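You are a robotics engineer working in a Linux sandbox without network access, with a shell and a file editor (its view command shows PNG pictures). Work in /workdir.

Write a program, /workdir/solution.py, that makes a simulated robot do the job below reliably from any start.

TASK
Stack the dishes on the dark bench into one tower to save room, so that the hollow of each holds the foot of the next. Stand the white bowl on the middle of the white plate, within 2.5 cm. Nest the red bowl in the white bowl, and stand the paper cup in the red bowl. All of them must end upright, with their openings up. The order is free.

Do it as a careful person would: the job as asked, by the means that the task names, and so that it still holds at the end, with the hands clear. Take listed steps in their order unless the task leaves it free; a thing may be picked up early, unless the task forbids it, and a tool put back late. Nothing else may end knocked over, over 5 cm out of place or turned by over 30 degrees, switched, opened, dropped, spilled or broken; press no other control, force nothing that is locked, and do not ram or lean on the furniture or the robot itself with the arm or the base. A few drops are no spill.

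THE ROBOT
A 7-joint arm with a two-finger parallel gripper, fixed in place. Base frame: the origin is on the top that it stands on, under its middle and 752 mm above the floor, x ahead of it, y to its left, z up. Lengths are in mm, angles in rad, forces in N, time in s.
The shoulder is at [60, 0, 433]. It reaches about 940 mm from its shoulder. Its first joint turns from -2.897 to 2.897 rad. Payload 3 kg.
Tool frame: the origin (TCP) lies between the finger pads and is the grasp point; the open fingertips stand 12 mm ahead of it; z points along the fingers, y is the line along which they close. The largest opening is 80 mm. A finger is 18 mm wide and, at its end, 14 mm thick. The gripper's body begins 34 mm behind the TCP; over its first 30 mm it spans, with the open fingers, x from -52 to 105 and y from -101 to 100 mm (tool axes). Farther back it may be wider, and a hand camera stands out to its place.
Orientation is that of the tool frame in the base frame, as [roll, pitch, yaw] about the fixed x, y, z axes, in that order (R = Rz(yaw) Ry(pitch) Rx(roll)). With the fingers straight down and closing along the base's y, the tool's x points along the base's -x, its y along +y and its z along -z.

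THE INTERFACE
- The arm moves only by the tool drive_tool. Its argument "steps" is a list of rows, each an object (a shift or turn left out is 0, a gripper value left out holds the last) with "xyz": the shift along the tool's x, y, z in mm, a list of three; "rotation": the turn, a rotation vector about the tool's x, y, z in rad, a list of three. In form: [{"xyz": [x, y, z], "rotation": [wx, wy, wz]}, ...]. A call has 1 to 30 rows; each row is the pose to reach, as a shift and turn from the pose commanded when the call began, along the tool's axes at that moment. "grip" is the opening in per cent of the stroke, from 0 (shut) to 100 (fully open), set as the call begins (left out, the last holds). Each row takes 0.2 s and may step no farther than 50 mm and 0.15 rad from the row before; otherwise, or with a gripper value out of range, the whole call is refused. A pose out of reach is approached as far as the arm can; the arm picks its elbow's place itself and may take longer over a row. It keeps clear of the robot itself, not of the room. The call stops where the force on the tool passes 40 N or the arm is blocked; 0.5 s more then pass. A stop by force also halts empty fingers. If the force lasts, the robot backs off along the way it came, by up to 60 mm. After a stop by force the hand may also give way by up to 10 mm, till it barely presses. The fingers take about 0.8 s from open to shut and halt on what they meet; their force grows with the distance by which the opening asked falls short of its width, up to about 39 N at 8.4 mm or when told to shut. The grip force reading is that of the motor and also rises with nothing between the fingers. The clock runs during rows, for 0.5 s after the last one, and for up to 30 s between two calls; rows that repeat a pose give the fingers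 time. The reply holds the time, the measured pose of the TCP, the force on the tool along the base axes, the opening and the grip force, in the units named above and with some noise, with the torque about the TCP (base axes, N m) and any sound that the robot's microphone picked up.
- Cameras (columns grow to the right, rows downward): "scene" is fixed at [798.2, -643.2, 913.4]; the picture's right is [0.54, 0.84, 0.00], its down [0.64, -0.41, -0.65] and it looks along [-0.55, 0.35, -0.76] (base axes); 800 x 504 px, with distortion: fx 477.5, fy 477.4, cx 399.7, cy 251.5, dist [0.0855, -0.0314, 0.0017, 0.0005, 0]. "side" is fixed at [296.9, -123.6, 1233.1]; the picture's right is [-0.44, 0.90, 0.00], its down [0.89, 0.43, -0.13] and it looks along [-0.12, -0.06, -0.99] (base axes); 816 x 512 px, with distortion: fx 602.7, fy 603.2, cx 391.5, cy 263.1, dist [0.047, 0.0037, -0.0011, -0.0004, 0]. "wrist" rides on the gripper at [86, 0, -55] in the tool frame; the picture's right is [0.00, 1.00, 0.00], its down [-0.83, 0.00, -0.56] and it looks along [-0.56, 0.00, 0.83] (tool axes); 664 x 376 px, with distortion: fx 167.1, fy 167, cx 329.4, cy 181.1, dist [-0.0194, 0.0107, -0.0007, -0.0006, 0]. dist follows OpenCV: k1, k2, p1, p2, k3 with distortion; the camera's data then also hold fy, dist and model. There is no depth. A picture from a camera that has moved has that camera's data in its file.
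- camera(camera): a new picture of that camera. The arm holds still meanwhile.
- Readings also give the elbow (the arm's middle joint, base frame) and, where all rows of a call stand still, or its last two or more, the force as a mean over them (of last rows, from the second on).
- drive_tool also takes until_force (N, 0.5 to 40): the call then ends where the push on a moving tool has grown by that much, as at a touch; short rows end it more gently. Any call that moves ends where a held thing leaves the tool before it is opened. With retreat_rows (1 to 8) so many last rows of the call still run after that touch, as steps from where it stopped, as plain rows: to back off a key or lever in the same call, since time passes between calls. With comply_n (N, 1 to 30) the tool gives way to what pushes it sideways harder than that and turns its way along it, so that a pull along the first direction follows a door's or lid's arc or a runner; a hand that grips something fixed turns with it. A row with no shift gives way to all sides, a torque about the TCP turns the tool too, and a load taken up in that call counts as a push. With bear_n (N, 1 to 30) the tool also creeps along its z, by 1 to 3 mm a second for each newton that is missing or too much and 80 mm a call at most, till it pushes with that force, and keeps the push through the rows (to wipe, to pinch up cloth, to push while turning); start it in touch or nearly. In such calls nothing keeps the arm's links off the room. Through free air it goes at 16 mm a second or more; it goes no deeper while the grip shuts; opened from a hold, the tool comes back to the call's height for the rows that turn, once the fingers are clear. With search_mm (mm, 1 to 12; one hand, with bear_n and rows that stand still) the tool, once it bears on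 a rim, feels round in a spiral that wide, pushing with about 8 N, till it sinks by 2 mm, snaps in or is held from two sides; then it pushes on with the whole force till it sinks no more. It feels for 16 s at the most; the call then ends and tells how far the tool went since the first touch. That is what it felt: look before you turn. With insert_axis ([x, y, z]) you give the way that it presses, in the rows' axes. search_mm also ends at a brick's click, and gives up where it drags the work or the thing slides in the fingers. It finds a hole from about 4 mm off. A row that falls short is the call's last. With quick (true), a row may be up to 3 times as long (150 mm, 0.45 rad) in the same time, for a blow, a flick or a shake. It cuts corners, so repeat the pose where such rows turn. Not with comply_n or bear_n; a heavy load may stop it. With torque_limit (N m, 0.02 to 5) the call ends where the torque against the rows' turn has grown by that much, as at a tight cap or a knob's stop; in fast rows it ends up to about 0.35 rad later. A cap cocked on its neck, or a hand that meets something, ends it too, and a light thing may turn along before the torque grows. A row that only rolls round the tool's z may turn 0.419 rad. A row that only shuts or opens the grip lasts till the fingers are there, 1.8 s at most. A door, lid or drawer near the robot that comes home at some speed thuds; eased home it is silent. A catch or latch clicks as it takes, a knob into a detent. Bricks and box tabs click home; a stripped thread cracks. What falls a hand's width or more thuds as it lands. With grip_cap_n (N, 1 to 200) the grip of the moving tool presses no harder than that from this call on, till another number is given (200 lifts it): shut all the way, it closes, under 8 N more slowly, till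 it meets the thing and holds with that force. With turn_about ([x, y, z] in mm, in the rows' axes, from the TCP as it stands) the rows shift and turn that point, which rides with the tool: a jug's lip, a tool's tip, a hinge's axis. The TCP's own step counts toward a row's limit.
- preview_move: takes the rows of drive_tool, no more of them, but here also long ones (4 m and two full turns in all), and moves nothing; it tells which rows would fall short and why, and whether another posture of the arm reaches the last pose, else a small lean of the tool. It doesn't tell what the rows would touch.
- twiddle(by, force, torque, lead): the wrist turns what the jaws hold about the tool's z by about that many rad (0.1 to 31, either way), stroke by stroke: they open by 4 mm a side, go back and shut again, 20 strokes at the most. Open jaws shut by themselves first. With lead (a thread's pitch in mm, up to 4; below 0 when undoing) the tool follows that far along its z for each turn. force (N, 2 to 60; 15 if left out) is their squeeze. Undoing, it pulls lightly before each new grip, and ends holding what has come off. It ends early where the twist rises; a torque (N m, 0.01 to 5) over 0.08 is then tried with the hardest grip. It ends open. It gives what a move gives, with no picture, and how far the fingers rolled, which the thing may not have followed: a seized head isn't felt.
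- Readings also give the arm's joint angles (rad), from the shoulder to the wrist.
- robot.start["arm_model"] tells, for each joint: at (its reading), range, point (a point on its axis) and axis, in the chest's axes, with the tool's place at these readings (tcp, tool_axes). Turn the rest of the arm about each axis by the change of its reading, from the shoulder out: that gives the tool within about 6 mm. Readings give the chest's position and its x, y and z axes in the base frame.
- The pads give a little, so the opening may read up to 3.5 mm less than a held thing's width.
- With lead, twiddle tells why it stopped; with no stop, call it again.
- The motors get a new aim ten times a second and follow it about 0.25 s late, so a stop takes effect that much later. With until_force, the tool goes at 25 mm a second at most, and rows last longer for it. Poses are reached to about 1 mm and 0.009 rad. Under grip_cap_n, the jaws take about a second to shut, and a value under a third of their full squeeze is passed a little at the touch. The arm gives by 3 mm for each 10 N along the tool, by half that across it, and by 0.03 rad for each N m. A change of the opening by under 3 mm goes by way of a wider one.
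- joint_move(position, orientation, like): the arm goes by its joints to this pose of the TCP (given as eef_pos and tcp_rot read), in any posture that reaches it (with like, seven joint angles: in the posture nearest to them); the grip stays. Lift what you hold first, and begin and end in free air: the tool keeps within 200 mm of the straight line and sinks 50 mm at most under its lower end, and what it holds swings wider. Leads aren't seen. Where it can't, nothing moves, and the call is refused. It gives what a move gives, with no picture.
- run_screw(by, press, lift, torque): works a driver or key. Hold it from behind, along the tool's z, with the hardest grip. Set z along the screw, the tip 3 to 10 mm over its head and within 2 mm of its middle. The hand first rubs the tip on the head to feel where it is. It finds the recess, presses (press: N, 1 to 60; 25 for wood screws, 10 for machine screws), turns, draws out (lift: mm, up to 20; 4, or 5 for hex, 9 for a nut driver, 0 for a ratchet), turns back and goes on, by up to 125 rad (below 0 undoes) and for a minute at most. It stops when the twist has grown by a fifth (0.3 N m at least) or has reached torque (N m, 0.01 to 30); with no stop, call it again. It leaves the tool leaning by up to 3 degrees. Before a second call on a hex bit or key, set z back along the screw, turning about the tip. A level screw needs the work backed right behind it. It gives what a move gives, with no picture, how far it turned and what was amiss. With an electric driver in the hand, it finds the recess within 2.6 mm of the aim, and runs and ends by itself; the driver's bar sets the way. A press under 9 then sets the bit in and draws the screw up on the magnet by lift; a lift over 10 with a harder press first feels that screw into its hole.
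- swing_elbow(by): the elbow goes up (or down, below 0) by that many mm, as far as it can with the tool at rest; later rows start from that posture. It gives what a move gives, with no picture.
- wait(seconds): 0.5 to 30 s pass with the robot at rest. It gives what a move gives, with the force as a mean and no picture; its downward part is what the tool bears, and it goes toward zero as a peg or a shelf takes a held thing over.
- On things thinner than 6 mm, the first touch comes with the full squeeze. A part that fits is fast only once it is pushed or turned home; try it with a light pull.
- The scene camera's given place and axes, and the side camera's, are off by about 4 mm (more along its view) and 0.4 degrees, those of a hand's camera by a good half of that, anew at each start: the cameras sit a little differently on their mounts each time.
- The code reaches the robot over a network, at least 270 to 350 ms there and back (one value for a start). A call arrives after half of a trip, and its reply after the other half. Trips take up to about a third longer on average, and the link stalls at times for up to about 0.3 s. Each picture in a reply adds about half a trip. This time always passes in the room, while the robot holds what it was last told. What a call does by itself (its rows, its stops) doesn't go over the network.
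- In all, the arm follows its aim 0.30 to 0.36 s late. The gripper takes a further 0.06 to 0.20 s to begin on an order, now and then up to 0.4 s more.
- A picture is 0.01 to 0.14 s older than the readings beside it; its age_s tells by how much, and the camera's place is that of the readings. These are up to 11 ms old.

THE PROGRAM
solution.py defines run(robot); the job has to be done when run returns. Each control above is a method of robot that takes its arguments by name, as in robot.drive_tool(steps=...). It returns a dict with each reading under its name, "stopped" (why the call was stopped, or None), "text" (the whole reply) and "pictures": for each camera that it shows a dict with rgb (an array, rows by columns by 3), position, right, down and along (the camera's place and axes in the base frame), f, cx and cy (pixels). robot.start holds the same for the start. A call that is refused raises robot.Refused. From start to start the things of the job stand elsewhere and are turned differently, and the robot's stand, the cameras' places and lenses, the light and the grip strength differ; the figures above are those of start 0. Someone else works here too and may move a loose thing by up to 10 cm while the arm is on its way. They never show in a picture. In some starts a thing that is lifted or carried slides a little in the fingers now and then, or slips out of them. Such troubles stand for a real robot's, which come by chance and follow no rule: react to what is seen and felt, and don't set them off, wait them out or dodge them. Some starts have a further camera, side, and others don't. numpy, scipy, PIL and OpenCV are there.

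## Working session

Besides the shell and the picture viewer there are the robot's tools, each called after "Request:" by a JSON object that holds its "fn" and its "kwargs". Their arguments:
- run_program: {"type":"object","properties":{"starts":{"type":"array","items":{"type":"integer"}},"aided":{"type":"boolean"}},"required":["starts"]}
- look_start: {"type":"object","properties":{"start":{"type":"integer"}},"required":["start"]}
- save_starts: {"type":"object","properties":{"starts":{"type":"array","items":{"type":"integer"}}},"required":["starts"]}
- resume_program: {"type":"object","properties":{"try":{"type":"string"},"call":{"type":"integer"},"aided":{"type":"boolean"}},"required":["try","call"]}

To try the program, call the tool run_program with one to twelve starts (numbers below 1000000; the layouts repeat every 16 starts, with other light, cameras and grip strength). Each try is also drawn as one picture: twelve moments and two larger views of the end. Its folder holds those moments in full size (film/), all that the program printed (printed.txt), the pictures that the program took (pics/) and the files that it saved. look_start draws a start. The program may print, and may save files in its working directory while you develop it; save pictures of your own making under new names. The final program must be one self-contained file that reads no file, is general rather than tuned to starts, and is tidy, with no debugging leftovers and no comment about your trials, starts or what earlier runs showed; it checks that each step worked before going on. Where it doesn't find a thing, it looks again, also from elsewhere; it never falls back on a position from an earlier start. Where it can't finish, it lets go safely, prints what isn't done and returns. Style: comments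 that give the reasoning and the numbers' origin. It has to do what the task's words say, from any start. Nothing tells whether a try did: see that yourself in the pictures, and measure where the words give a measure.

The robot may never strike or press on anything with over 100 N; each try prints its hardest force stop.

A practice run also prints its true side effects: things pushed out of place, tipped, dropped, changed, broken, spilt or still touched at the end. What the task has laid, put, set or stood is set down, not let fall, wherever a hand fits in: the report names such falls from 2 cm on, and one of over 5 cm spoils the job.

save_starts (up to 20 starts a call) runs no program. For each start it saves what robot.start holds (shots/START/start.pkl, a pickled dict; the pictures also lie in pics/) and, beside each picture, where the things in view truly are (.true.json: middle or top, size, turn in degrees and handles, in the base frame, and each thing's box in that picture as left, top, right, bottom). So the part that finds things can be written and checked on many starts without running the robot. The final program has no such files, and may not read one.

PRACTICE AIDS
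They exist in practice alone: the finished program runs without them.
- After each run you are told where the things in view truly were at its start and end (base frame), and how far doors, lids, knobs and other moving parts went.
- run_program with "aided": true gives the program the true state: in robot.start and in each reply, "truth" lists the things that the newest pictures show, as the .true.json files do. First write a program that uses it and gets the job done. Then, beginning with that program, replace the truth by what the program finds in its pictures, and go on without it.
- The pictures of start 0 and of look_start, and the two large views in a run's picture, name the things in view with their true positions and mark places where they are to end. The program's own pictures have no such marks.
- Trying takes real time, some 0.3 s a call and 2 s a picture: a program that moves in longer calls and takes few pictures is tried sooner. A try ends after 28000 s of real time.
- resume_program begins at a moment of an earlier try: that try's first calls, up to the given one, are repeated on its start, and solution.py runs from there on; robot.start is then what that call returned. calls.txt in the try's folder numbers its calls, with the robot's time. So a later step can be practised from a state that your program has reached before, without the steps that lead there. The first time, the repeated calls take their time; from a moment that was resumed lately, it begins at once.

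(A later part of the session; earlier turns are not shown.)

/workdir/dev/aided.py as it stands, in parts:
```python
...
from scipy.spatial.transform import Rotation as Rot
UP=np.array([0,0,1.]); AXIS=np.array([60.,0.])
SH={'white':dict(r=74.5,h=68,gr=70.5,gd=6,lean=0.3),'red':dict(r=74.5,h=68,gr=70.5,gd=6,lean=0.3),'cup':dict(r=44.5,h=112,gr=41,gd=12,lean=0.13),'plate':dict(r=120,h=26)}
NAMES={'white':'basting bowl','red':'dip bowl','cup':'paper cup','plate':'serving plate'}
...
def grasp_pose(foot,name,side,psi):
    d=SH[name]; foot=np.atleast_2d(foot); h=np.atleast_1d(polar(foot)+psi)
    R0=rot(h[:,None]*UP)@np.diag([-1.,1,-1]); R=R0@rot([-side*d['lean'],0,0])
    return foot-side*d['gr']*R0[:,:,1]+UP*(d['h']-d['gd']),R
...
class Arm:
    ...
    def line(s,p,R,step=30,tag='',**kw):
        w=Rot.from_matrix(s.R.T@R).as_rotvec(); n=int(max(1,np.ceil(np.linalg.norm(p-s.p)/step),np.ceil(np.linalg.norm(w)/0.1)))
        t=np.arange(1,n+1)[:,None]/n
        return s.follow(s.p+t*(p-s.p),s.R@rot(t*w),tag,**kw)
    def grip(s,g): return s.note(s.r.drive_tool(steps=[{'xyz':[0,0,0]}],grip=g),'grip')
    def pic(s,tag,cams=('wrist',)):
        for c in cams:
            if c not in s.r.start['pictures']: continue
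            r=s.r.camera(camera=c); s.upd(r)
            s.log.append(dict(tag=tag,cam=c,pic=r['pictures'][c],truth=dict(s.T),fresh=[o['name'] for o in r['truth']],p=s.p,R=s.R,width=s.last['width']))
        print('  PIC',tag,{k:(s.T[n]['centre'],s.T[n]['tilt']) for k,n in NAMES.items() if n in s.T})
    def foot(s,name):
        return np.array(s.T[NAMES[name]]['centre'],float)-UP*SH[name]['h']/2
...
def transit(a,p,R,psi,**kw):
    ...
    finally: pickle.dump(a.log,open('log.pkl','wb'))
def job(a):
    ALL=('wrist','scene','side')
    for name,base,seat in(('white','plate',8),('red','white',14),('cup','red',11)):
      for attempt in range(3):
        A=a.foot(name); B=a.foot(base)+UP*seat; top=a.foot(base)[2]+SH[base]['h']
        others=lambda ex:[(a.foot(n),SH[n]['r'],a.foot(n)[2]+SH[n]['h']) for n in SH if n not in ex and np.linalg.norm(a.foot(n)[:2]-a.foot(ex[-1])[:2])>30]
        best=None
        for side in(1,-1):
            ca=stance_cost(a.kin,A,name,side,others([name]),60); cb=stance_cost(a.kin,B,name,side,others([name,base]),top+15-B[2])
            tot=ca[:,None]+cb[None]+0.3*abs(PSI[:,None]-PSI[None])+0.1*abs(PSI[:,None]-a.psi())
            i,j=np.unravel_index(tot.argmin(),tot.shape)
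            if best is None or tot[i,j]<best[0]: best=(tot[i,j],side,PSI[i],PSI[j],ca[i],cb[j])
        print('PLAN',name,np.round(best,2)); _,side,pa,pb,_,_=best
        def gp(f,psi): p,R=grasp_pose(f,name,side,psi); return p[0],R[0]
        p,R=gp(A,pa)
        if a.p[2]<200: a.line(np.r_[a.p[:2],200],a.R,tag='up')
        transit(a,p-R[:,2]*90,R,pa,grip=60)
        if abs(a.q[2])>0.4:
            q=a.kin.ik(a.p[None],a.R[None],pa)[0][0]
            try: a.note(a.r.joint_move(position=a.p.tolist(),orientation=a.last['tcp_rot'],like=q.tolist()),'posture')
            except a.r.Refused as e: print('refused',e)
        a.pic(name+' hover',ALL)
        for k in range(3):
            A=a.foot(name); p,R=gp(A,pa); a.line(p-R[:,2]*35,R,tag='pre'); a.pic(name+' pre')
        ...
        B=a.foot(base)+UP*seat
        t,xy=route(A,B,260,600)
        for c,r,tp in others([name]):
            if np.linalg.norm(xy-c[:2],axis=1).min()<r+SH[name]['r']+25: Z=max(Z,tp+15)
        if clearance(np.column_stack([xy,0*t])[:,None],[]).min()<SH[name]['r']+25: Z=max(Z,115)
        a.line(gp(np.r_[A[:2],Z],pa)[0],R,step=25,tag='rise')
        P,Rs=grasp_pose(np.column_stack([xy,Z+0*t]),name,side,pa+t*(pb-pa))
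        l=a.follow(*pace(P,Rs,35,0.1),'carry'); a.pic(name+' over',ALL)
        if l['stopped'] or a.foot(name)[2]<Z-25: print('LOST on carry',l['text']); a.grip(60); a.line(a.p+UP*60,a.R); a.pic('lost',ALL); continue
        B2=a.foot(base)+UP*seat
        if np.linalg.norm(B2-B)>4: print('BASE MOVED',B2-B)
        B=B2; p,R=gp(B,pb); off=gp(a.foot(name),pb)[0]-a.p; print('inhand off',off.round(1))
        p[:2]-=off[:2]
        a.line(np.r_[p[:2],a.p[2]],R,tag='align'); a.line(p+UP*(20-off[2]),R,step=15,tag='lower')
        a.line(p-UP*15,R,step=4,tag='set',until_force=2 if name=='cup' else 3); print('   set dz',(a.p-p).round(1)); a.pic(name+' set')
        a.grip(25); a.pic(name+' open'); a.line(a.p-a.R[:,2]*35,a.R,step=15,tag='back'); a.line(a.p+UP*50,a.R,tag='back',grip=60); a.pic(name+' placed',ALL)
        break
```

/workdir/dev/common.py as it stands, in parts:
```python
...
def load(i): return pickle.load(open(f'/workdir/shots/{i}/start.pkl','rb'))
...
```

```bash
cd /workdir/runs; sed -n '/PLAN red/,/PLAN cup/p' 004_start6/printed.txt | cut -c1-200 | sed "s/'white.*'red'/red/; s/, 'cup.*//; s/^\([a-z]* [0-9.]*\)/\1/" | head -60; grep -h "set dz\|PLAN" 004_start10/printed.txt 004_start8/printed.txt; grep -A6 "^set" 004_start8/printed.txt | sed -n 9,15p | cut -c1-200
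```

```text
PLAN red [ 0.01 -1.   -1.   -1.    0.    0.  ]
up 33.1 [457.1, 50.6, 200.3] F [0.3, 0.3, -0.5] T [-0.01, 0.04, 0.01] w 48.3 0.0 [-0.73, 0.14, 0.94, 2.77, 0.94, 0.07, 0.03]  []
transit 37.5 [291.8, -292.6, 148.0] F [-0.1, 0.3, 0.3] T [-0.01, -0.02, 0.03] w 48.3 0.1 [-1.47, 0.31, 0.53, 2.58, -0.51, 0.63, 1.57]  []
posture 39.6 [291.7, -292.7, 148.2] F [0.1, -0.7, 0.4] T [-0.02, 0.01, 0.01] w 48.3 0.0 [-0.88, 0.26, 0.0, 2.6, -0.22, 0.57, 1.36]  []
  PIC red hover {red: ([208.0, -249.0, 34.0], 0)
pre 42.5 [281.2, -285.4, 96.1] F [0.0, 0.4, 0.7] T [-0.02, 0.04, -0.01] w 48.3 0.0 [-0.85, 0.41, -0.05, 2.6, -0.27, 0.42, 1.4]  []
  PIC red pre {red: ([208.0, -249.0, 34.0], 0)
down 45.5 [269.3, -280.2, 62.0] F [0.3, -0.2, -0.5] T [0.01, 0.04, -0.01] w 48.3 0.0 [-0.83, 0.52, -0.08, 2.59, -0.29, 0.32, 1.41]  []
grip 47.3 [269.3, -280.1, 62.0] F [0.12, -0.36, -0.05] T [0.02, 0.05, 0.1] w 4.8 29.1 [-0.83, 0.52, -0.08, 2.59, -0.29, 0.32, 1.42]  []
  PIC red gripped {red: ([207.0, -248.0, 34.0], 0)
lift 49.2 [270.1, -279.9, 92.0] F [0.1, 0.3, -3.2] T [-0.11, -0.16, -0.01] w 4.8 29.2 [-0.85, 0.41, -0.06, 2.63, -0.26, 0.38, 1.39]  []
  PIC red lifted {red: ([208.0, -248.0, 63.0], 1)
rise 51.3 [270.2, -281.2, 149.4] F [0.2, -0.1, -2.9] T [-0.09, -0.19, -0.01] w 4.8 28.9 [-0.84, 0.22, -0.06, 2.67, -0.23, 0.54, 1.35]  []
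carry 54.0 [385.9, -113.3, 151.4] F [-0.3, -0.4, -0.2] T [0.0, -0.02, -0.02] w 0.0 22.6 [-0.56, 0.21, 0.22, 2.69, -0.34, 0.55, 1.43] stopped in row 9: the held thing left the tool; the commanded pose 
  PIC red over {red: ([321.0, -224.0, 34.0], 0)
LOST on carry clock: 54.0
eef_pos: [385.9, -113.3, 151.4]
tcp_rot: [-2.842, 0.0, 1.694]
wrist_force: [-0.3, -0.4, -0.2]
wrist_torque: [0.0, -0.02, -0.02]
width: 0.0
grasp_force: 22.6
joint angles: [-0.555, 0.208, 0.22, 2.688, -0.339, 0.552, 1.429]
elbow: [194.3, -60.0, 723.7]
joints allow a turn about the tool's z of: [0.698, -5.585]
chest position: [-0.0, 0.2, 432.9]
chest axes: [[1.0, 0.0006, 0.0], [-0.0006, 1.0, 0.0], [0.0, 0.0, 1.0]]
stopped in row 9: the held thing left the tool; the commanded pose is now the measured one
grip 57.4 [383.9, -115.5, 151.4] F [-0.08, 0.44, -0.03] T [-0.02, -0.04, 0.01] w 47.8 0.0 [-0.56, 0.2, 0.22, 2.69, -0.34, 0.55, 1.43]  []
 58.8 [381.7, -115.5, 211.4] F [-0.2, 0.4, -0.6] T [0.01, -0.01, 0.02] w 47.8 0.0 [-0.56, -0.01, 0.26, 2.72, -0.18, 0.71, 1.31]  []
  PIC lost {red: ([321.0, -224.0, 34.0], 0)
PLAN red [ 0.01 -1.   -1.2  -1.2   0.    0.  ]
transit 63.1 [414.4, -256.7, 147.6] F [0.1, 1.1, 0.0] T [-0.03, 0.0, -0.03] w 47.8 0.1 [-0.71, 0.38, 0.1, 2.38, -0.19, 0.68, 1.45]  []
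  PIC red hover {red: ([321.0, -224.0, 34.0], 0)
pre 66.3 [398.8, -250.3, 96.8] F [0.0, -0.1, 0.0] T [0.02, 0.02, -0.01] w 47.8 0.1 [-0.69, 0.5, 0.06, 2.4, -0.22, 0.56, 1.48]  []
  PIC red pre {red: ([321.0, -224.0, 34.0], 0)
down 69.3 [386.8, -246.8, 62.0] F [0.6, -0.5, 0.1] T [0.03, 0.02, -0.06] w 47.8 0.1 [-0.68, 0.58, 0.03, 2.4, -0.24, 0.45, 1.49]  []
grip 71.0 [386.6, -246.6, 62.0] F [-0.18, 0.7, 0.22] T [-0.04, 0.11, -0.1] w 3.2 29.3 [-0.68, 0.58, 0.03, 2.4, -0.24, 0.46, 1.49]  []
  PIC red gripped {red: ([320.0, -225.0, 34.0], 0)
lift 73.0 [385.7, -246.8, 91.2] F [0.0, -0.8, -3.0] T [-0.07, -0.23, 0.0] w 3.2 29.3 [-0.71, 0.49, 0.06, 2.44, -0.25, 0.5, 1.49]  []
  PIC red lifted {red: ([319.0, -225.0, 63.0], 1)
rise 75.1 [388.8, -247.9, 151.4] F [0.4, 0.7, 0.3] T [0.02, 0.03, 0.03] w 0.0 23.3 [-0.72, 0.32, 0.08, 2.46, -0.19, 0.66, 1.44]  []
carry 76.1 [389.1, -247.8, 151.2] F [0.0, 0.6, -0.5] T [0.02, -0.02, -0.01] w 0.0 22.1 [-0.71, 0.32, 0.08, 2.46, -0.19, 0.66, 1.44] stopped in row 1: the held thing left the tool; the commanded pose i
  PIC red over {red: ([373.0, -244.0, 34.0], 0)
LOST on carry clock: 76.1
eef_pos: [389.1, -247.8, 151.2]
tcp_rot: [-2.829, 0.002, 1.235]
wrist_force: [0.0, 0.6, -0.5]
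wrist_torque: [0.02, -0.02, -0.01]
width: 0.0
grasp_force: 22.1
joint angles: [-0.714, 0.325, 0.082, 2.461, -0.19, 0.665, 1.442]
elbow: [201.1, -110.3, 705.8]
joints allow a turn about the tool's z of: [0.698, -5.585]
chest position: [-0.1, -0.0, 432.9]
chest axes: [[1.0, 0.0001, 0.0], [-0.0001, 1.0, 0.0], [0.0, 0.0, 1.0]]
stopped in row 1: the held thing left the tool; the commanded pose is now the measured one
grip 79.2 [389.1, -247.9, 151.1] F [-0.1, -0.03, 0.18] T [-0.05, 0.05, -0.04] w 48.1 0.1 [-0.72, 0.33, 0.08, 2.46, -0.19, 0.66, 1.44]  []
 80.6 [389.0, -246.6, 211.6] F [0.2, -0.4, -0.4] T [-0.02, -0.01, -0.02] w 48.1 0.0 [-0.71, 0.16, 0.09, 2.48, -0.14, 0.81, 1.4]  []
  PIC lost {red: ([373.0, -244.0, 34.0], 0)
PLAN white [1.36 1.   1.2  1.2  0.   1.24]
   set dz [ 0.9 -0.2 -2.6]
PLAN red [1.68 1.   1.6  1.6  0.   1.65]
   set dz [ 0.3  0.1 10. ]
PLAN cup [9.17 1.   1.6  1.6  1.66 7.51]
   set dz [-0. -0. -4.]
PLAN white [0.07 1.   1.   1.   0.01 0.  ]
   set dz [ 0.7  0.  -1.8]
PLAN red [ 0.06 -1.    1.2   1.2   0.04  0.  ]
   set dz [-0.1 -0.3 10.8]
PLAN cup [ 0.01 -1.    1.2   1.2   0.    0.  ]
   set dz [ 0.1 -0.5 -2.7]
set 64.8 [554.8, 113.0, 91.8] F [1.2, 0.3, -1.7] T [0.04, 0.03, -0.02] w 4.5 35.8 [0.57, 0.65, -0.36, 2.42, -0.37, -0.18, -0.69] stopped in row 6: the force on the tool changed by as much as was aske 
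   set dz [-0.1 -0.3 10.8]
  PIC red set {'white': ([624.0, 100.0, 39.0], 0), 'red': ([624.0, 99.0, 64.0], 0), 'cup': ([846.0, -110.0, 56.0], 0), 'plate': ([624.0, 100.0, 13.0], 0)}
grip 67.0 [554.3, 113.2, 91.9] F [-0.22, 0.08, -0.65] T [-0.04, 0.0, 0.0] w 19.6 0.0 [0.55, 0.65, -0.35, 2.42, -0.38, -0.17, -0.7]  []
  PIC red open {'white': ([624.0, 100.0, 39.0], 0), 'red': ([624.0, 99.0, 64.0], 0), 'cup': ([846.0, -110.0, 56.0], 0), 'plate': ([624.0, 100.0, 13.0], 0)}
back 69.1 [544.4, 115.2, 124.4] F [0.0, -0.8, -0.3] T [-0.02, -0.02, -0.02] w 19.6 0.1 [0.59, 0.53, -0.37, 2.48, -0.39, -0.13, -0.7]  []
back 70.6 [544.0, 115.5, 173.1] F [0.9, 0.7, -0.5] T [-0.01, 0.01, 0.0] w 47.8 0.0 [0.58, 0.37, -0.37, 2.53, -0.41, -0.01, -0.72]  []
```

View /workdir/runs/004_start10/film.png

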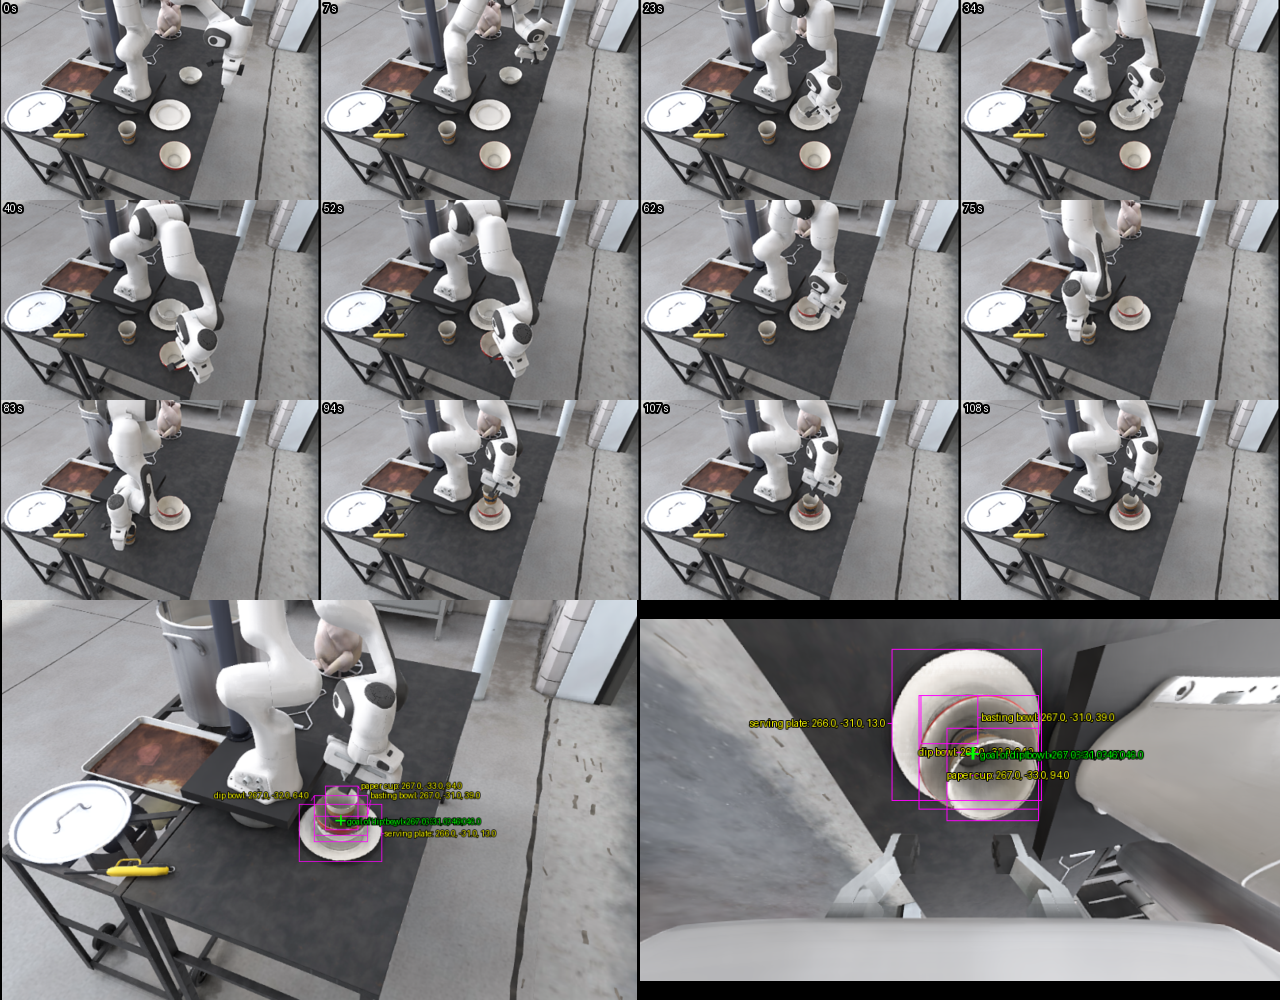

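```bash
cd /workdir; sed -n '/PLAN red/,/PLAN cup/p' runs/004_start6/printed.txt | cut -c1-130 | sed "s/'white.*'red'/red/; s/, 'cup.*//" | tail -n +61 | grep "^grip\|^lift\|^rise\|^carry\|PIC"
python3 - <<'E'
s=open('dev/aided.py').read()
s=s.replace("gr=70.5,gd=6,lean=0.3","gr=69,gd=11,lean=0.33").replace("('white','plate',8),('red','white',14),('cup','red',11)","('white','plate',5),('red','white',25),('cup','red',8)")
s=s.replace("UP=np.array","import builtins\nLOG=open('log.txt','w')\ndef print(*a): builtins.print(*a,file=LOG,flush=True)\nUP=np.array",1).replace("range(3):\n        A=a.foot(name); B","range(6):\n        A=a.foot(name); B")
s=s.replace("print('LOST on carry',l['text'])","print('LOST on carry')")
open('dev/aided.py','w').write(s)
E
cp dev/aided.py solution.py
```

```text
  PIC red hover {red: ([373.0, -244.0, 34.0], 0)
  PIC red pre {red: ([373.0, -244.0, 34.0], 0)
grip 92.3 [440.3, -263.5, 61.8] F [-0.24, 0.58, 0.54] T [-0.02, 0.09, -0.1] w 4.0 28.3 [-0.64, 0.65, 0.04, 2.22, -0.23, 0.57, 1.47
  PIC red gripped {red: ([372.0, -245.0, 34.0], 1)
lift 94.2 [439.5, -263.7, 90.9] F [1.4, 0.9, -0.6] T [0.0, -0.06, -0.03] w 3.7 28.3 [-0.68, 0.57, 0.08, 2.26, -0.23, 0.61, 1.46]  
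  PIC red lifted {red: ([372.0, -246.0, 39.0], 8)
grip 96.3 [439.5, -263.8, 91.1] F [0.35, -0.08, -0.53] T [-0.01, -0.01, -0.03] w 48.0 0.0 [-0.68, 0.57, 0.08, 2.26, -0.23, 0.61, 1
  PIC lost {red: ([377.0, -246.0, 34.0], 0)
```

Request:
{"fn": "run_program", "kwargs": {"starts": [6,0,1,2,3,4,5,7], "aided": true}}

```text
start 6: the program ran to its end; ended at 110 s after 85 calls; force stops 0; side effects: none; picture: runs/005_start6/film.png
truly, at the start (base frame, mm): basting bowl middle [641.0, 341.0, 34.0], turned -25.0 degrees; serving plate middle [511.0, 106.0, 13.0], turned 63.0 degrees; dip bowl middle [208.0, -249.0, 34.0], turned -148.0 degrees; paper cup middle [293.0, 304.0, 56.0], turned -8.0 degrees; lifting hook middle [467.0, 634.0, 7.0], turned 41.0 degrees; frying pot middle [170.0, 789.0, 194.0], turned -132.0 degrees
truly, at the end (base frame, mm): basting bowl middle [512.0, 105.0, 39.0], turned -41.0 degrees; serving plate middle [511.0, 106.0, 13.0], turned 63.0 degrees; dip bowl middle [512.0, 105.0, 64.0], turned -72.0 degrees; paper cup middle [513.0, 104.0, 94.0], turned -46.0 degrees

start 0: the program ran to its end; ended at 112 s after 88 calls; force stops 0; side effects: serving dish was pushed out of place; picture: runs/005_start0/film.png
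truly, at the start (base frame, mm): basting bowl middle [277.0, 105.0, 34.0], turned 10.0 degrees; serving plate middle [101.0, -313.0, 13.0], turned -40.0 degrees; dip bowl middle [296.0, -630.0, 34.0], turned -141.0 degrees; paper cup middle [97.0, -630.0, 56.0], turned -72.0 degrees
truly, at the end (base frame, mm): basting bowl middle [-68.0, -306.0, 34.0], turned -37.0 degrees; serving plate middle [-101.0, -520.0, 13.0], turned -29.0 degrees; dip bowl middle [-70.0, -303.0, 59.0], turned -97.0 degrees; paper cup middle [228.0, -323.0, 37.0], turned -55.0 degrees
truly, parts that move: yellow lighter trigger slides from 0 (shut) to 9 (open) mm: -0 at the start, -0 to -0 on the way, -0 at the end

start 1: the program ran to its end; ended at 109 s after 85 calls; force stops 0; side effects: none; picture: runs/005_start1/film.png
truly, at the start (base frame, mm): basting bowl middle [180.0, 360.0, 34.0], turned -53.0 degrees; serving plate middle [440.0, 34.0, 13.0], turned 139.0 degrees; dip bowl middle [569.0, -201.0, 34.0], turned -63.0 degrees; paper cup middle [335.0, -145.0, 56.0], turned -140.0 degrees
truly, at the end (base frame, mm): basting bowl middle [438.0, 34.0, 39.0], turned -122.0 degrees; serving plate middle [440.0, 34.0, 13.0], turned 139.0 degrees; dip bowl middle [438.0, 33.0, 64.0], turned -38.0 degrees; paper cup middle [437.0, 34.0, 94.0], turned -107.0 degrees
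truly, parts that move: yellow lighter trigger slides from 0 (shut) to 9 (open) mm: -0 at the start, -0 to -0 on the way, -0 at the end

start 2: the program ran to its end; ended at 107 s after 83 calls; force stops 0; side effects: none; picture: runs/005_start2/film.png
truly, at the start (base frame, mm): basting bowl middle [306.0, 157.0, 34.0], turned 9.0 degrees; serving plate middle [399.0, 448.0, 13.0], turned 122.0 degrees; dip bowl middle [649.0, 662.0, 34.0], turned -60.0 degrees; paper cup middle [705.0, 378.0, 56.0], turned 162.0 degrees; lifting hook middle [311.0, -280.0, 7.0], turned -139.0 degrees
truly, at the end (base frame, mm): basting bowl middle [401.0, 448.0, 39.0], turned 29.0 degrees; serving plate middle [399.0, 448.0, 13.0], turned 122.0 degrees; dip bowl middle [402.0, 448.0, 64.0], turned -69.0 degrees; paper cup middle [401.0, 448.0, 94.0], turned -178.0 degrees
truly, parts that move: yellow lighter trigger slides from 0 (shut) to 9 (open) mm: -0 at the start, -0 to -0 on the way, -0 at the end

start 3: the program ran to its end; ended at 114 s after 85 calls; force stops 0; side effects: none; picture: runs/005_start3/film.png
truly, at the start (base frame, mm): basting bowl middle [371.0, 280.0, 34.0], turned 30.0 degrees; serving plate middle [325.0, -198.0, 13.0], turned -169.0 degrees; dip bowl middle [391.0, -463.0, 34.0], turned -27.0 degrees; paper cup middle [37.0, -354.0, 56.0], turned -129.0 degrees
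truly, at the end (base frame, mm): basting bowl middle [323.0, -198.0, 39.0], turned -50.0 degrees; serving plate middle [325.0, -198.0, 13.0], turned -169.0 degrees; dip bowl middle [323.0, -197.0, 64.0], turned -15.0 degrees; paper cup middle [323.0, -197.0, 94.0], turned -73.0 degrees
truly, parts that move: yellow lighter trigger slides from 0 (shut) to 9 (open) mm: -0 at the start, -0 to -0 on the way, -0 at the end

start 4: the program ran to its end; ended at 136 s after 106 calls; force stops 0; side effects: none; picture: runs/005_start4/film.png
truly, at the start (base frame, mm): basting bowl middle [59.0, 511.0, 34.0], turned -94.0 degrees; serving plate middle [336.0, 195.0, 13.0], turned -1.0 degrees; dip bowl middle [625.0, -49.0, 34.0], turned -161.0 degrees; paper cup middle [390.0, -177.0, 56.0], turned 31.0 degrees
truly, at the end (base frame, mm): basting bowl middle [337.0, 194.0, 39.0], turned -148.0 degrees; serving plate middle [336.0, 195.0, 13.0], turned -1.0 degrees; dip bowl middle [337.0, 194.0, 64.0], turned -119.0 degrees; paper cup middle [335.0, 193.0, 94.0], turned 83.0 degrees
truly, parts that move: yellow lighter trigger slides from 0 (shut) to 9 (open) mm: -0 at the start, -0 to -0 on the way, -0 at the end

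start 5: the program ran to its end; ended at 114 s after 84 calls; force stops 0; side effects: none; picture: runs/005_start5/film.png
truly, at the start (base frame, mm): basting bowl middle [57.0, 363.0, 34.0], turned 118.0 degrees; serving plate middle [318.0, 78.0, 13.0], turned -24.0 degrees; dip bowl middle [434.0, -307.0, 34.0], turned -42.0 degrees; paper cup middle [168.0, -306.0, 56.0], turned -20.0 degrees
truly, at the end (base frame, mm): basting bowl middle [317.0, 79.0, 39.0], turned 45.0 degrees; serving plate middle [318.0, 78.0, 13.0], turned -24.0 degrees; dip bowl middle [317.0, 80.0, 64.0], turned 17.0 degrees; paper cup middle [317.0, 82.0, 94.0], turned 66.0 degrees
truly, parts that move: yellow lighter trigger slides from 0 (shut) to 9 (open) mm: -0 at the start, -0 to -0 on the way, -0 at the end

start 7: the program ran to its end; ended at 111 s after 87 calls; force stops 0; side effects: none; picture: runs/005_start7/film.png
truly, at the start (base frame, mm): basting bowl middle [189.0, -243.0, 34.0], turned -165.0 degrees; serving plate middle [530.0, -344.0, 13.0], turned -46.0 degrees; dip bowl middle [724.0, -571.0, 34.0], turned 1.0 degrees; paper cup middle [236.0, -593.0, 56.0], turned -79.0 degrees
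truly, at the end (base frame, mm): basting bowl middle [530.0, -344.0, 39.0], turned -154.0 degrees; serving plate middle [530.0, -344.0, 13.0], turned -46.0 degrees; dip bowl middle [529.0, -343.0, 64.0], turned 4.0 degrees; paper cup middle [530.0, -344.0, 94.0], turned -40.0 degrees
truly, parts that move: yellow lighter trigger slides from 0 (shut) to 9 (open) mm: -0 at the start, -0 to -0 on the way, -0 at the end
```

```bash
cd /workdir/runs; for d in 005_start*; do echo == $d; grep "PLAN\|MOVED\|LOST\|inhand\|set dz\|refused" $d/log.txt | tr -s ' ' | tr '\n' ';' ; echo; done; sed -n '1,/PLAN red/p' 005_start0/log.txt | cut -c1-190
```

```text
== 005_start0
PLAN white [0.32 1. 1.4 1.4 0.24 0. ];BASE MOVED [ -95. -104. 0.];inhand off [ 5.9 5. -13.5]; set dz [ 0.1 -0.6 15.1];PLAN red [ 0.04 -1. 1. 1. 0. 0. ];inhand off [-0.8 -1.5 -4.4]; set dz [-0.4 -1. -5.9];PLAN cup [0.01 1. 0.8 0.8 0. 0. ];MOVED [ 87. -47. 0.];BASE MOVED [-43. 70. 0.];inhand off [ 2. -0.1 0.5]; set dz [-0.6 0.6 17.8];
== 005_start1
PLAN white [ 0.01 -1. -0.2 -0.2 0. 0. ];inhand off [-0.7 -3.8 2.4]; set dz [-0.2 -0.3 -1.8];PLAN red [ 0. -1. -0.4 -0.4 0. 0. ];inhand off [ 0.9 -1.9 -2.6]; set dz [ 0.1 -1.1 3.1];PLAN cup [ 0.6 -1. -1.4 -1.4 0.52 0. ];inhand off [ 0.5 -1.3 -1.3]; set dz [-0.5 -0.3 1. ];
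== 005_start2
PLAN white [0.08 1. 0.8 0.8 0.01 0. ];inhand off [-4.5 -0.1 2.4]; set dz [0.5 0.8 3.1];PLAN red [ 0.14 -1. 1.4 1.2 0.02 0. ];inhand off [4.2 2.6 3.3]; set dz [-0.1 1.4 0.5];PLAN cup [ 0.01 -1. 1.2 1.2 0. 0. ];inhand off [-0.4 -0.8 -0.6]; set dz [ 0. -1.1 -0.2];
== 005_start3
PLAN white [0.03 1. 1.4 1.4 0. 0. ];inhand off [-0.9 3.7 1.4]; set dz [-0.7 -0.2 -1.4];PLAN red [0. 1. 1.4 1.4 0. 0. ];inhand off [-1.8 3.9 1.6]; set dz [-0.5 0.1 0. ];PLAN cup [0.3 1. 1.6 1.6 0. 0.29];inhand off [1. 0.8 0.1]; set dz [ 0.7 -0.3 -0.3];
== 005_start4
PLAN white [ 0.01 -1. -0.4 -0.4 0. 0. ];inhand off [ 1.4 -1.4 -3.8]; set dz [0.7 0.5 4.4];PLAN red [ 0. -1. -0.6 -0.6 0. 0. ];inhand off [-1.3 -4.5 1.5]; set dz [-0.2 -0.1 1.2];PLAN cup [ 0.2 -1. -1.4 -1.4 0. 0.14];LOST on carry;PLAN cup [ 0.14 -1. -1.4 -1.4 0. 0.14];inhand off [ 0.3 -0.7 -0.7]; set dz [-0.8 0.1 0.5];
== 005_start5
PLAN white [0.11 1. 1. 1. 0. 0.02];inhand off [-3.8 0.4 1.3]; set dz [ 0.1 0.6 -1.6];PLAN red [0.07 1. 1.4 1.4 0. 0.04];inhand off [-3.4 -3.4 2.3]; set dz [ 0.2 0.7 -0.3];PLAN cup [2.94 1. 1.6 1.6 0.22 2.7 ];inhand off [ 0.7 -0.7 0.4]; set dz [-0.8 0.7 -0.7];
== 005_start6
PLAN white [ 0.04 -1. -0.6 -0.6 0. 0. ];inhand off [ 1.3 -3. -5.6]; set dz [ 1.8 -0.3 6.3];PLAN red [ 0.02 -1. -0.8 -0.8 0.01 0. ];inhand off [ 1.3 -3.2 -2.4]; set dz [ 0.1 -0.5 3.7];PLAN cup [ 0.01 -1. -1. -1. 0. 0. ];inhand off [0.7 0. 0. ]; set dz [ 0.7 -0.3 0.2];
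== 005_start7
PLAN white [0.01 1. 1.4 1.4 0. 0. ];MOVED [ 53. -28. 0.];inhand off [-0.6 4.9 2.3]; set dz [ 0.4 -0.6 -2.7];PLAN red [ 0.28 1. -1.2 -1.2 0.02 0. ];inhand off [ 4.6 -0.4 1.6]; set dz [-0.7 1.1 1.4];PLAN cup [ 0.01 -1. -1.2 -1.2 0. 0. ];inhand off [0.2 0.9 1. ]; set dz [-0.1 -0.3 -0.8];
 0.0 [419.8, -243.0, 359.4] F [0.3, 0.6, 0.7] T [-0.03, 0.0, 0.0] w 80.0 0.1 [0.24, -0.35, -0.82, 2.53, -0.34, 0.88, -0.34]  []
PLAN white [0.32 1.   1.4  1.4  0.24 0.  ]
transit 5.2 [371.6, 131.5, 142.5] F [0.1, -0.9, 0.1] T [0.01, -0.03, 0.02] w 47.8 0.0 [1.06, 0.29, -0.6, 2.66, 0.39, 0.6, -1.76]  []
posture 7.5 [371.7, 131.0, 142.5] F [-0.1, 0.5, 0.1] T [-0.01, 0.0, 0.0] w 47.8 0.1 [0.37, 0.23, 0.02, 2.67, 0.05, 0.57, -1.52]  []
  PIC white hover {'white': ([277.0, 105.0, 34.0], 0), 'red': ([296.0, -630.0, 34.0], 0), 'cup': ([97.0, -630.0, 56.0], 0), 'plate': ([101.0, -313.0, 13.0], 0)}
pre 10.2 [355.3, 129.0, 90.4] F [-0.1, -0.2, -0.3] T [0.04, 0.01, 0.0] w 47.8 0.1 [0.37, 0.4, 0.04, 2.68, 0.07, 0.38, -1.51]  []
  PIC white pre {'white': ([277.0, 105.0, 34.0], 0), 'red': ([296.0, -630.0, 34.0], 0), 'cup': ([97.0, -630.0, 56.0], 0), 'plate': ([101.0, -313.0, 13.0], 0)}
down 13.0 [342.5, 122.8, 55.9] F [-0.5, -0.5, 0.2] T [0.01, -0.03, 0.04] w 47.8 0.1 [0.35, 0.52, 0.04, 2.68, 0.06, 0.28, -1.53]  []
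grip 15.4 [342.2, 122.6, 56.0] F [-0.03, -0.08, 0.0] T [0.04, -0.2, 0.0] w 11.0 38.5 [0.36, 0.51, 0.04, 2.68, 0.06, 0.27, -1.52]  []
  PIC white gripped {'white': ([273.0, 105.0, 35.0], 0), 'red': ([296.0, -630.0, 34.0], 0), 'cup': ([97.0, -630.0, 56.0], 0), 'plate': ([101.0, -313.0, 13.0], 0)}
lift 18.3 [342.1, 122.8, 86.0] F [-0.2, 0.0, -2.7] T [0.09, -0.22, 0.0] w 11.0 38.8 [0.35, 0.4, 0.05, 2.71, 0.06, 0.36, -1.51]  []
  PIC white lifted {'white': ([272.0, 105.0, 66.0], 1), 'red': ([296.0, -630.0, 34.0], 0), 'cup': ([97.0, -630.0, 56.0], 0), 'plate': ([101.0, -313.0, 13.0], 0)}
rise 19.9 [343.8, 123.9, 98.3] F [-0.8, 0.5, -3.1] T [0.05, -0.23, 0.0] w 11.0 38.7 [0.35, 0.36, 0.04, 2.72, 0.05, 0.4, -1.5]  []
carry 25.2 [102.2, -383.0, 97.5] F [1.6, 1.4, -0.4] T [-0.03, -0.07, -0.07] w 4.6 38.8 [-0.85, 0.54, -0.52, 2.46, 0.6, 0.63, -1.89]  []
  PIC white over {'white': ([109.0, -309.0, 61.0], 6), 'red': ([296.0, -630.0, 34.0], 0), 'cup': ([97.0, -630.0, 56.0], 0), 'plate': ([6.0, -417.0, 13.0], 0)}
BASE MOVED [ -95. -104.    0.]
inhand off [  5.9   5.  -13.5]
align 28.8 [-21.9, -487.2, 99.1] F [-0.1, -0.1, -1.4] T [-0.07, 0.03, -0.06] w 4.5 39.6 [-1.14, 0.74, -0.58, 2.09, 0.61, 0.85, -1.86]  []
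lower 29.9 [-20.9, -488.8, 95.9] F [0.1, 1.4, 3.0] T [0.17, 0.11, -0.02] w 4.5 38.6 [-1.14, 0.75, -0.58, 2.08, 0.61, 0.86, -1.85]  []
set 32.2 [-20.1, -488.5, 77.1] F [0.5, 0.7, 2.2] T [0.07, 0.0, -0.09] w 4.6 38.9 [-1.15, 0.8, -0.56, 2.06, 0.65, 0.84, -1.87] stopped in row 7: the force on the tool changed by as much as wa
   set dz [ 0.1 -0.6 15.1]
  PIC white set {'white': ([6.0, -418.0, 44.0], 6), 'red': ([296.0, -630.0, 34.0], 0), 'cup': ([97.0, -630.0, 56.0], 0), 'plate': ([-94.0, -514.0, 36.0], 21)}
grip 34.6 [-20.1, -488.2, 77.2] F [0.43, 0.14, 2.25] T [0.02, 0.0, 0.02] w 20.4 0.3 [-1.15, 0.8, -0.56, 2.06, 0.65, 0.84, -1.87]  []
  PIC white open {'white': ([10.0, -426.0, 57.0], 8), 'red': ([296.0, -630.0, 34.0], 0), 'cup': ([97.0, -630.0, 56.0], 0), 'plate': ([-100.0, -521.0, 13.0], 0)}
back 37.2 [-23.2, -497.9, 109.5] F [0.1, 0.7, -1.9] T [0.0, 0.01, 0.0] w 20.6 1.0 [-1.13, 0.74, -0.6, 2.06, 0.6, 0.89, -1.86]  []
back 38.6 [-23.7, -499.0, 159.1] F [0.5, -0.2, -0.8] T [0.03, 0.04, -0.03] w 48.5 0.0 [-1.09, 0.62, -0.66, 2.09, 0.52, 0.96, -1.81]  []
  PIC white placed {'white': ([26.0, -439.0, 46.0], 29), 'red': ([296.0, -630.0, 34.0], 0), 'cup': ([97.0, -630.0, 56.0], 0), 'plate': ([-100.0, -521.0, 13.0], 0)}
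PLAN red [ 0.04 -1.    1.    1.    0.    0.  ]
```

View /workdir/runs/005_start0/film.png

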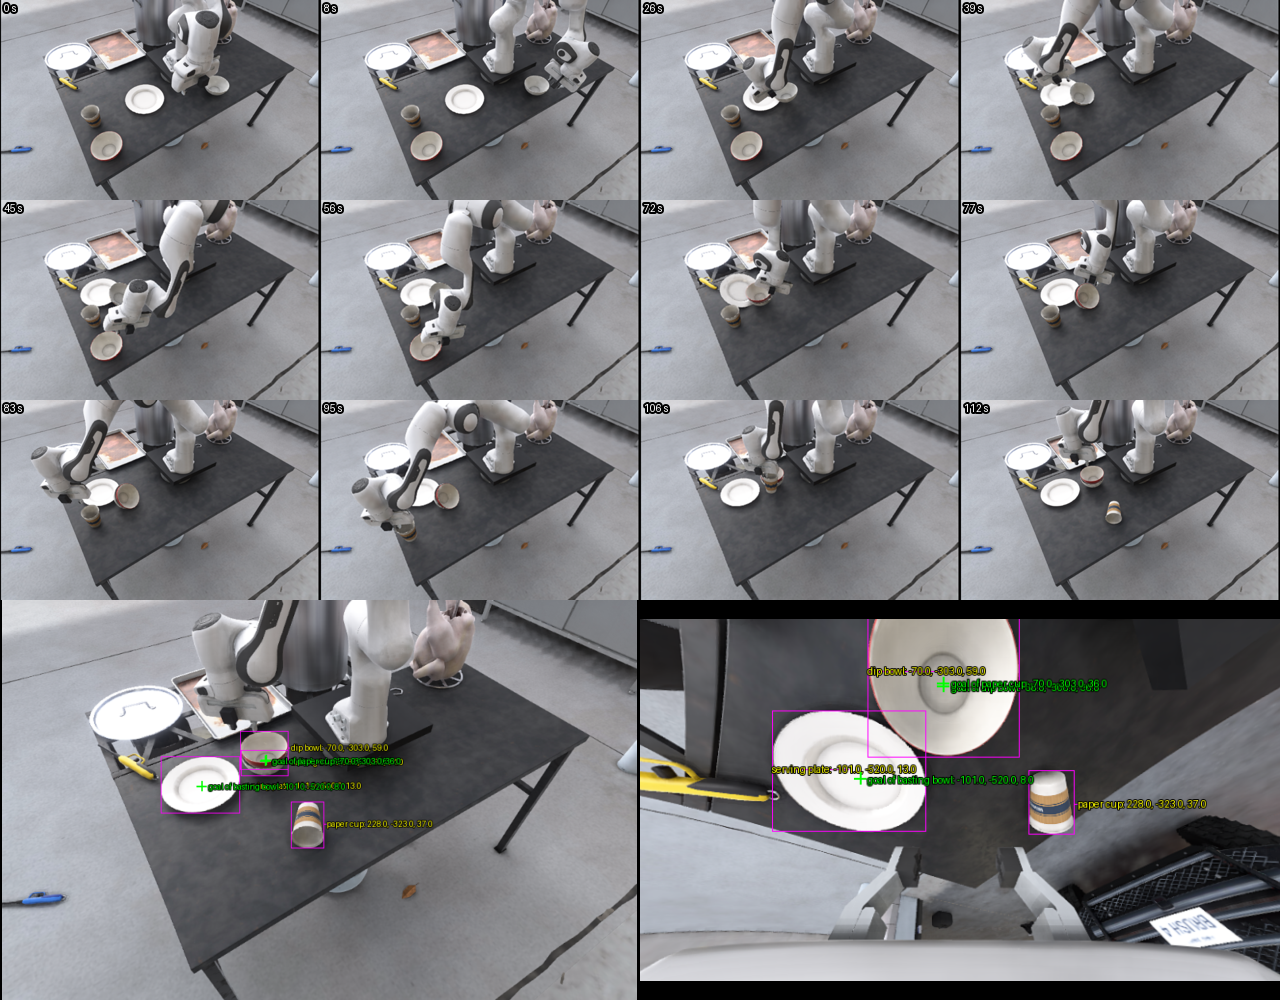

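```bash
cd /workdir/runs; for d in 004_start* 005_start*; do f=$d/log.txt; [ -f $f ] || f=$d/printed.txt; echo -n "$d: "; grep "^lift\|^carry" $f | sed 's/^\([a-z]\).* w \([0-9.]*\) \([0-9.]*\).*/\1\2/' | tr '\n' ' '; grep -m1 "^lift" $f | sed 's/.* w \([0-9.]*\) \([0-9.]*\).*/ force \2/'; done; sed -n '/PLAN cup/,$p' 005_start4/log.txt | head -17 | tail -9| sed "s/'white.*'cup'/cup/; s/, 'plate.*//" | cut -c1-200
cd /workdir; python3 - <<'E'
s=open('dev/aided.py').read()
s=s[:s.index("def job(a):")]+'''
def job(a):
    name='white'; side=-1; pa=-0.2
    def gp(f,psi): p,R=grasp_pose(f,name,side,psi); return p[0],R[0]
    p,R=gp(a.foot(name),pa); transit(a,p-R[:,2]*90,R,pa,grip=50)
    rng=np.random.default_rng(1)
    for gd in (3,6,9,12,15):
      for lean in (0.15,0.25,0.35,0.45):
       for rep in range(2):
        SH[name].update(gd=gd,lean=lean,gr=72.5-gd*0.3); pa=rng.uniform(-0.6,0.4)
        A=a.foot(name); y0=a.T[NAMES[name]]['yaw']; p,R=gp(A,pa); a.line(p-R[:,2]*35,R); a.line(p,R,step=12); a.grip(0); w=a.last['width']
        a.line(a.p+UP*50,a.R,step=25); a.line(a.p+[60,0,0],a.R,step=40); a.line(a.p-[60,0,0],a.R,step=40); a.pic('x',('side',))
        o=a.T[NAMES[name]]; d=a.foot(name)-A-(a.p-p); u=(p-A)[:2]; u/=np.linalg.norm(u)
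        print('RES gd',gd,'lean',lean,'rel az %.0f'%((np.degrees(np.arctan2(u[1],u[0]))-y0)%360),'w',w,a.last['width'],'tilt',o['tilt'],'d rad %.1f tan %.1f z %.1f'%(d[:2]@u,d[1]*u[0]-d[0]*u[1],d[2]))
        a.line(p+UP*12,a.R,step=20); a.line(p-UP*8,a.R,step=5,until_force=3); a.grip(50); a.line(a.p-R[:,2]*35,R); a.pic('x',('side',))
'''
s=s.replace("s.log.append(","dict(x=")
s=s.replace("dict(x=dict(tag","dict(x=dict(tag")
open('solution.py','w').write(s)
E
```

```text
004_start10: l4.0 c4.0 l3.6 c3.6 l4.7 c4.7  force 23.3
004_start6: l3.4 c3.4 l4.8 c0.0 l3.2 c0.0 l3.7 l4.1 c4.1  force 28.9
004_start8: l3.2 c3.2 l4.5 c4.5 l2.7 c2.7  force 36.4
005_start0: l11.0 c4.6 l11.3 c4.3 l4.3 c4.3  force 38.8
005_start1: l11.0 c11.0 l3.3 c3.3 l3.8 c3.8  force 43.8
005_start2: l10.6 c10.6 l11.3 c11.2 l4.7 c4.0  force 44.5
005_start3: l11.3 c11.3 l11.2 c10.2 l2.9 c2.8  force 34.2
005_start4: l9.6 c3.4 l9.3 c9.3 l4.3 c0.0 l2.5 c2.5  force 33.8
005_start5: l11.5 c11.5 l9.5 c9.5 l4.4 c4.0  force 39.0
005_start6: l5.0 c3.2 l15.1 c3.1 l3.1 c3.1  force 30.1
005_start7: l10.7 c10.7 l10.5 c10.5 l4.5 c4.5  force 41.1
  PIC cup gripped {cup: ([390.0, -177.0, 56.0], 0)
lift 93.1 [428.8, -189.1, 130.9] F [-0.5, 0.3, -0.5] T [0.01, -0.04, 0.0] w 4.3 34.2 [-0.19, 0.36, -0.24, 2.56, 0.19, 0.36, 1.3]  []
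  PIC cup lifted {cup: ([390.0, -177.0, 87.0], 1)
rise 95.5 [428.2, -190.5, 212.8] F [0.4, 0.5, 0.3] T [0.0, 0.0, 0.01] w 0.0 26.1 [-0.12, 0.1, -0.34, 2.6, 0.02, 0.57, 1.41]  []
carry 96.5 [428.2, -190.5, 212.8] F [0.3, 0.9, 0.3] T [0.02, -0.02, -0.02] w 0.0 26.3 [-0.12, 0.1, -0.34, 2.6, 0.02, 0.57, 1.41] stopped in row 1: the held thing left the tool; the commanded pose is  
  PIC cup over {cup: ([394.0, -188.0, 56.0], 0)
LOST on carry
grip 100.2 [428.1, -190.6, 212.7] F [0.03, -0.17, -0.1] T [-0.01, -0.03, 0.02] w 47.9 0.0 [-0.12, 0.1, -0.34, 2.6, 0.02, 0.57, 1.41]  []
 101.6 [428.0, -189.6, 272.7] F [0.4, -0.2, 0.2] T [-0.01, 0.02, -0.02] w 47.9 0.2 [-0.12, -0.07, -0.35, 2.58, -0.07, 0.75, 1.48]  []
```

Request:
{"fn": "run_program", "kwargs": {"starts": [1], "aided": true}}

```text
start 1: the program ran to its end; ended at 710 s after 481 calls; force stops 0; side effects: none; picture: runs/006_start1/film.png
truly, at the start (base frame, mm): basting bowl middle [180.0, 360.0, 34.0], turned -53.0 degrees; serving plate middle [440.0, 34.0, 13.0], turned 139.0 degrees; dip bowl middle [569.0, -201.0, 34.0], turned -63.0 degrees; paper cup middle [335.0, -145.0, 56.0], turned -140.0 degrees
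truly, at the end (base frame, mm): basting bowl middle [210.0, 326.0, 34.0], turned -81.0 degrees; serving plate middle [440.0, 34.0, 13.0], turned 139.0 degrees; dip bowl middle [569.0, -201.0, 34.0], turned -63.0 degrees; paper cup middle [335.0, -145.0, 56.0], turned -140.0 degrees
```

```bash
cd /workdir/runs; grep RES $(ls -d *start1 | tail -1)/log.txt
```

```text
RES gd 3 lean 0.15 rel az 210 w 4.4 3.0 tilt 9 d rad 6.5 tan 0.5 z -11.7
RES gd 3 lean 0.15 rel az 237 w 5.9 4.5 tilt 9 d rad 5.5 tan -1.1 z -12.1
RES gd 3 lean 0.25 rel az 191 w 3.2 3.1 tilt 4 d rad 3.0 tan -2.4 z -4.0
RES gd 3 lean 0.25 rel az 237 w 4.5 4.2 tilt 4 d rad 2.4 tan -1.0 z -2.5
RES gd 3 lean 0.35 rel az 200 w 4.7 4.7 tilt 2 d rad -0.8 tan 0.7 z 2.5
RES gd 3 lean 0.35 rel az 206 w 3.1 3.1 tilt 2 d rad -1.0 tan 2.5 z 2.4
RES gd 3 lean 0.45 rel az 232 w 3.0 3.0 tilt 8 d rad -3.3 tan -2.7 z 9.9
RES gd 3 lean 0.45 rel az 205 w 3.4 3.4 tilt 7 d rad -3.6 tan 3.3 z 8.4
RES gd 6 lean 0.15 rel az 217 w 6.1 4.4 tilt 9 d rad 5.8 tan -1.9 z -10.9
RES gd 6 lean 0.15 rel az 187 w 5.0 3.1 tilt 9 d rad 6.1 tan 2.1 z -10.7
RES gd 6 lean 0.25 rel az 233 w 3.8 3.4 tilt 4 d rad 2.6 tan -2.8 z -3.9
RES gd 6 lean 0.25 rel az 220 w 4.9 4.7 tilt 4 d rad 1.6 tan -0.6 z -3.9
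RES gd 6 lean 0.35 rel az 208 w 3.4 3.4 tilt 2 d rad -0.3 tan 3.3 z 2.8
RES gd 6 lean 0.35 rel az 236 w 4.0 4.0 tilt 2 d rad -0.8 tan -2.2 z 1.5
RES gd 6 lean 0.45 rel az 206 w 3.6 3.6 tilt 7 d rad -3.3 tan 4.1 z 9.1
RES gd 6 lean 0.45 rel az 219 w 4.8 4.8 tilt 8 d rad -3.5 tan -1.4 z 9.3
RES gd 9 lean 0.15 rel az 198 w 10.6 10.8 tilt 7 d rad 0.5 tan 0.1 z -7.8
RES gd 9 lean 0.15 rel az 216 w 10.1 3.9 tilt 9 d rad 5.4 tan -1.6 z -13.2
RES gd 9 lean 0.25 rel az 203 w 10.2 10.2 tilt 1 d rad -2.0 tan 0.9 z -1.2
RES gd 9 lean 0.25 rel az 208 w 3.4 3.1 tilt 3 d rad 0.9 tan 2.8 z -6.1
RES gd 9 lean 0.35 rel az 239 w 4.9 4.8 tilt 2 d rad -1.6 tan -0.9 z 0.4
RES gd 9 lean 0.35 rel az 211 w 3.2 3.2 tilt 2 d rad -1.3 tan -0.0 z 0.5
RES gd 9 lean 0.45 rel az 222 w 4.6 4.6 tilt 8 d rad -3.1 tan 1.1 z 7.6
RES gd 9 lean 0.45 rel az 250 w 3.3 3.3 tilt 8 d rad -4.9 tan -0.5 z 5.7
RES gd 12 lean 0.15 rel az 248 w 9.7 9.7 tilt 9 d rad 1.8 tan 2.6 z -11.8
RES gd 12 lean 0.15 rel az 236 w 10.6 10.5 tilt 7 d rad 0.8 tan -2.5 z -9.8
RES gd 12 lean 0.25 rel az 221 w 11.0 11.0 tilt 2 d rad -2.3 tan 1.6 z -2.9
RES gd 12 lean 0.25 rel az 208 w 9.6 9.7 tilt 2 d rad -1.4 tan 1.5 z -2.6
RES gd 12 lean 0.35 rel az 203 w 11.0 11.0 tilt 3 d rad -4.4 tan 1.0 z 3.8
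RES gd 12 lean 0.35 rel az 251 w 9.6 9.7 tilt 4 d rad -4.9 tan -2.0 z 4.2
RES gd 12 lean 0.45 rel az 223 w 10.8 10.8 tilt 9 d rad -6.3 tan 1.1 z 11.7
RES gd 12 lean 0.45 rel az 198 w 11.0 11.0 tilt 9 d rad -6.0 tan -1.0 z 11.0
RES gd 15 lean 0.15 rel az 226 w 10.8 10.5 tilt 9 d rad 0.8 tan 2.9 z -11.3
RES gd 15 lean 0.15 rel az 238 w 12.4 11.5 tilt 9 d rad 1.4 tan -0.9 z -10.8
RES gd 15 lean 0.25 rel az 230 w 9.6 9.6 tilt 3 d rad -1.4 tan 0.1 z -3.6
RES gd 15 lean 0.25 rel az 247 w 9.9 9.8 tilt 3 d rad -1.8 tan 2.8 z -2.7
RES gd 15 lean 0.35 rel az 200 w 11.2 11.2 tilt 2 d rad -4.4 tan -0.4 z 2.4
RES gd 15 lean 0.35 rel az 227 w 10.1 10.1 tilt 2 d rad -3.1 tan 3.3 z 3.7
RES gd 15 lean 0.45 rel az 226 w 11.4 11.3 tilt 7 d rad -4.4 tan 3.1 z 9.6
RES gd 15 lean 0.45 rel az 204 w 11.2 11.2 tilt 8 d rad -4.8 tan 2.1 z 11.7
```

```bash
cd /workdir; cat > dev/logsheet.py <<'E'
import sys,pickle,cv2,numpy as np
def sheet(items,out,cols=4,sc=0.7):
    ims=[]
    for im,t in items:
        im=cv2.resize(im,(int(664*sc),int(376*sc)),interpolation=cv2.INTER_AREA); cv2.putText(im,t,(3,int(376*sc)-6),0,0.5,(255,0,0),1); ims.append(im)
    while len(ims)%cols: ims.append(np.zeros_like(ims[0]))
    cv2.imwrite(out,np.vstack([np.hstack(ims[i:i+cols]) for i in range(0,len(ims),cols)]))
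if __name__=='__main__':
    L=pickle.load(open(sys.argv[1]+'/log.pkl','rb'))
    sheet([(e['pic']['rgb'][:,:,::-1],e['tag']) for e in L if e['cam']=='wrist' and e['tag'].split()[-1] in sys.argv[2].split(',')],'dev/s.png')
E
python3 dev/logsheet.py runs/005_start3 hover,pre,over,placed
```

```text
(no output)
```

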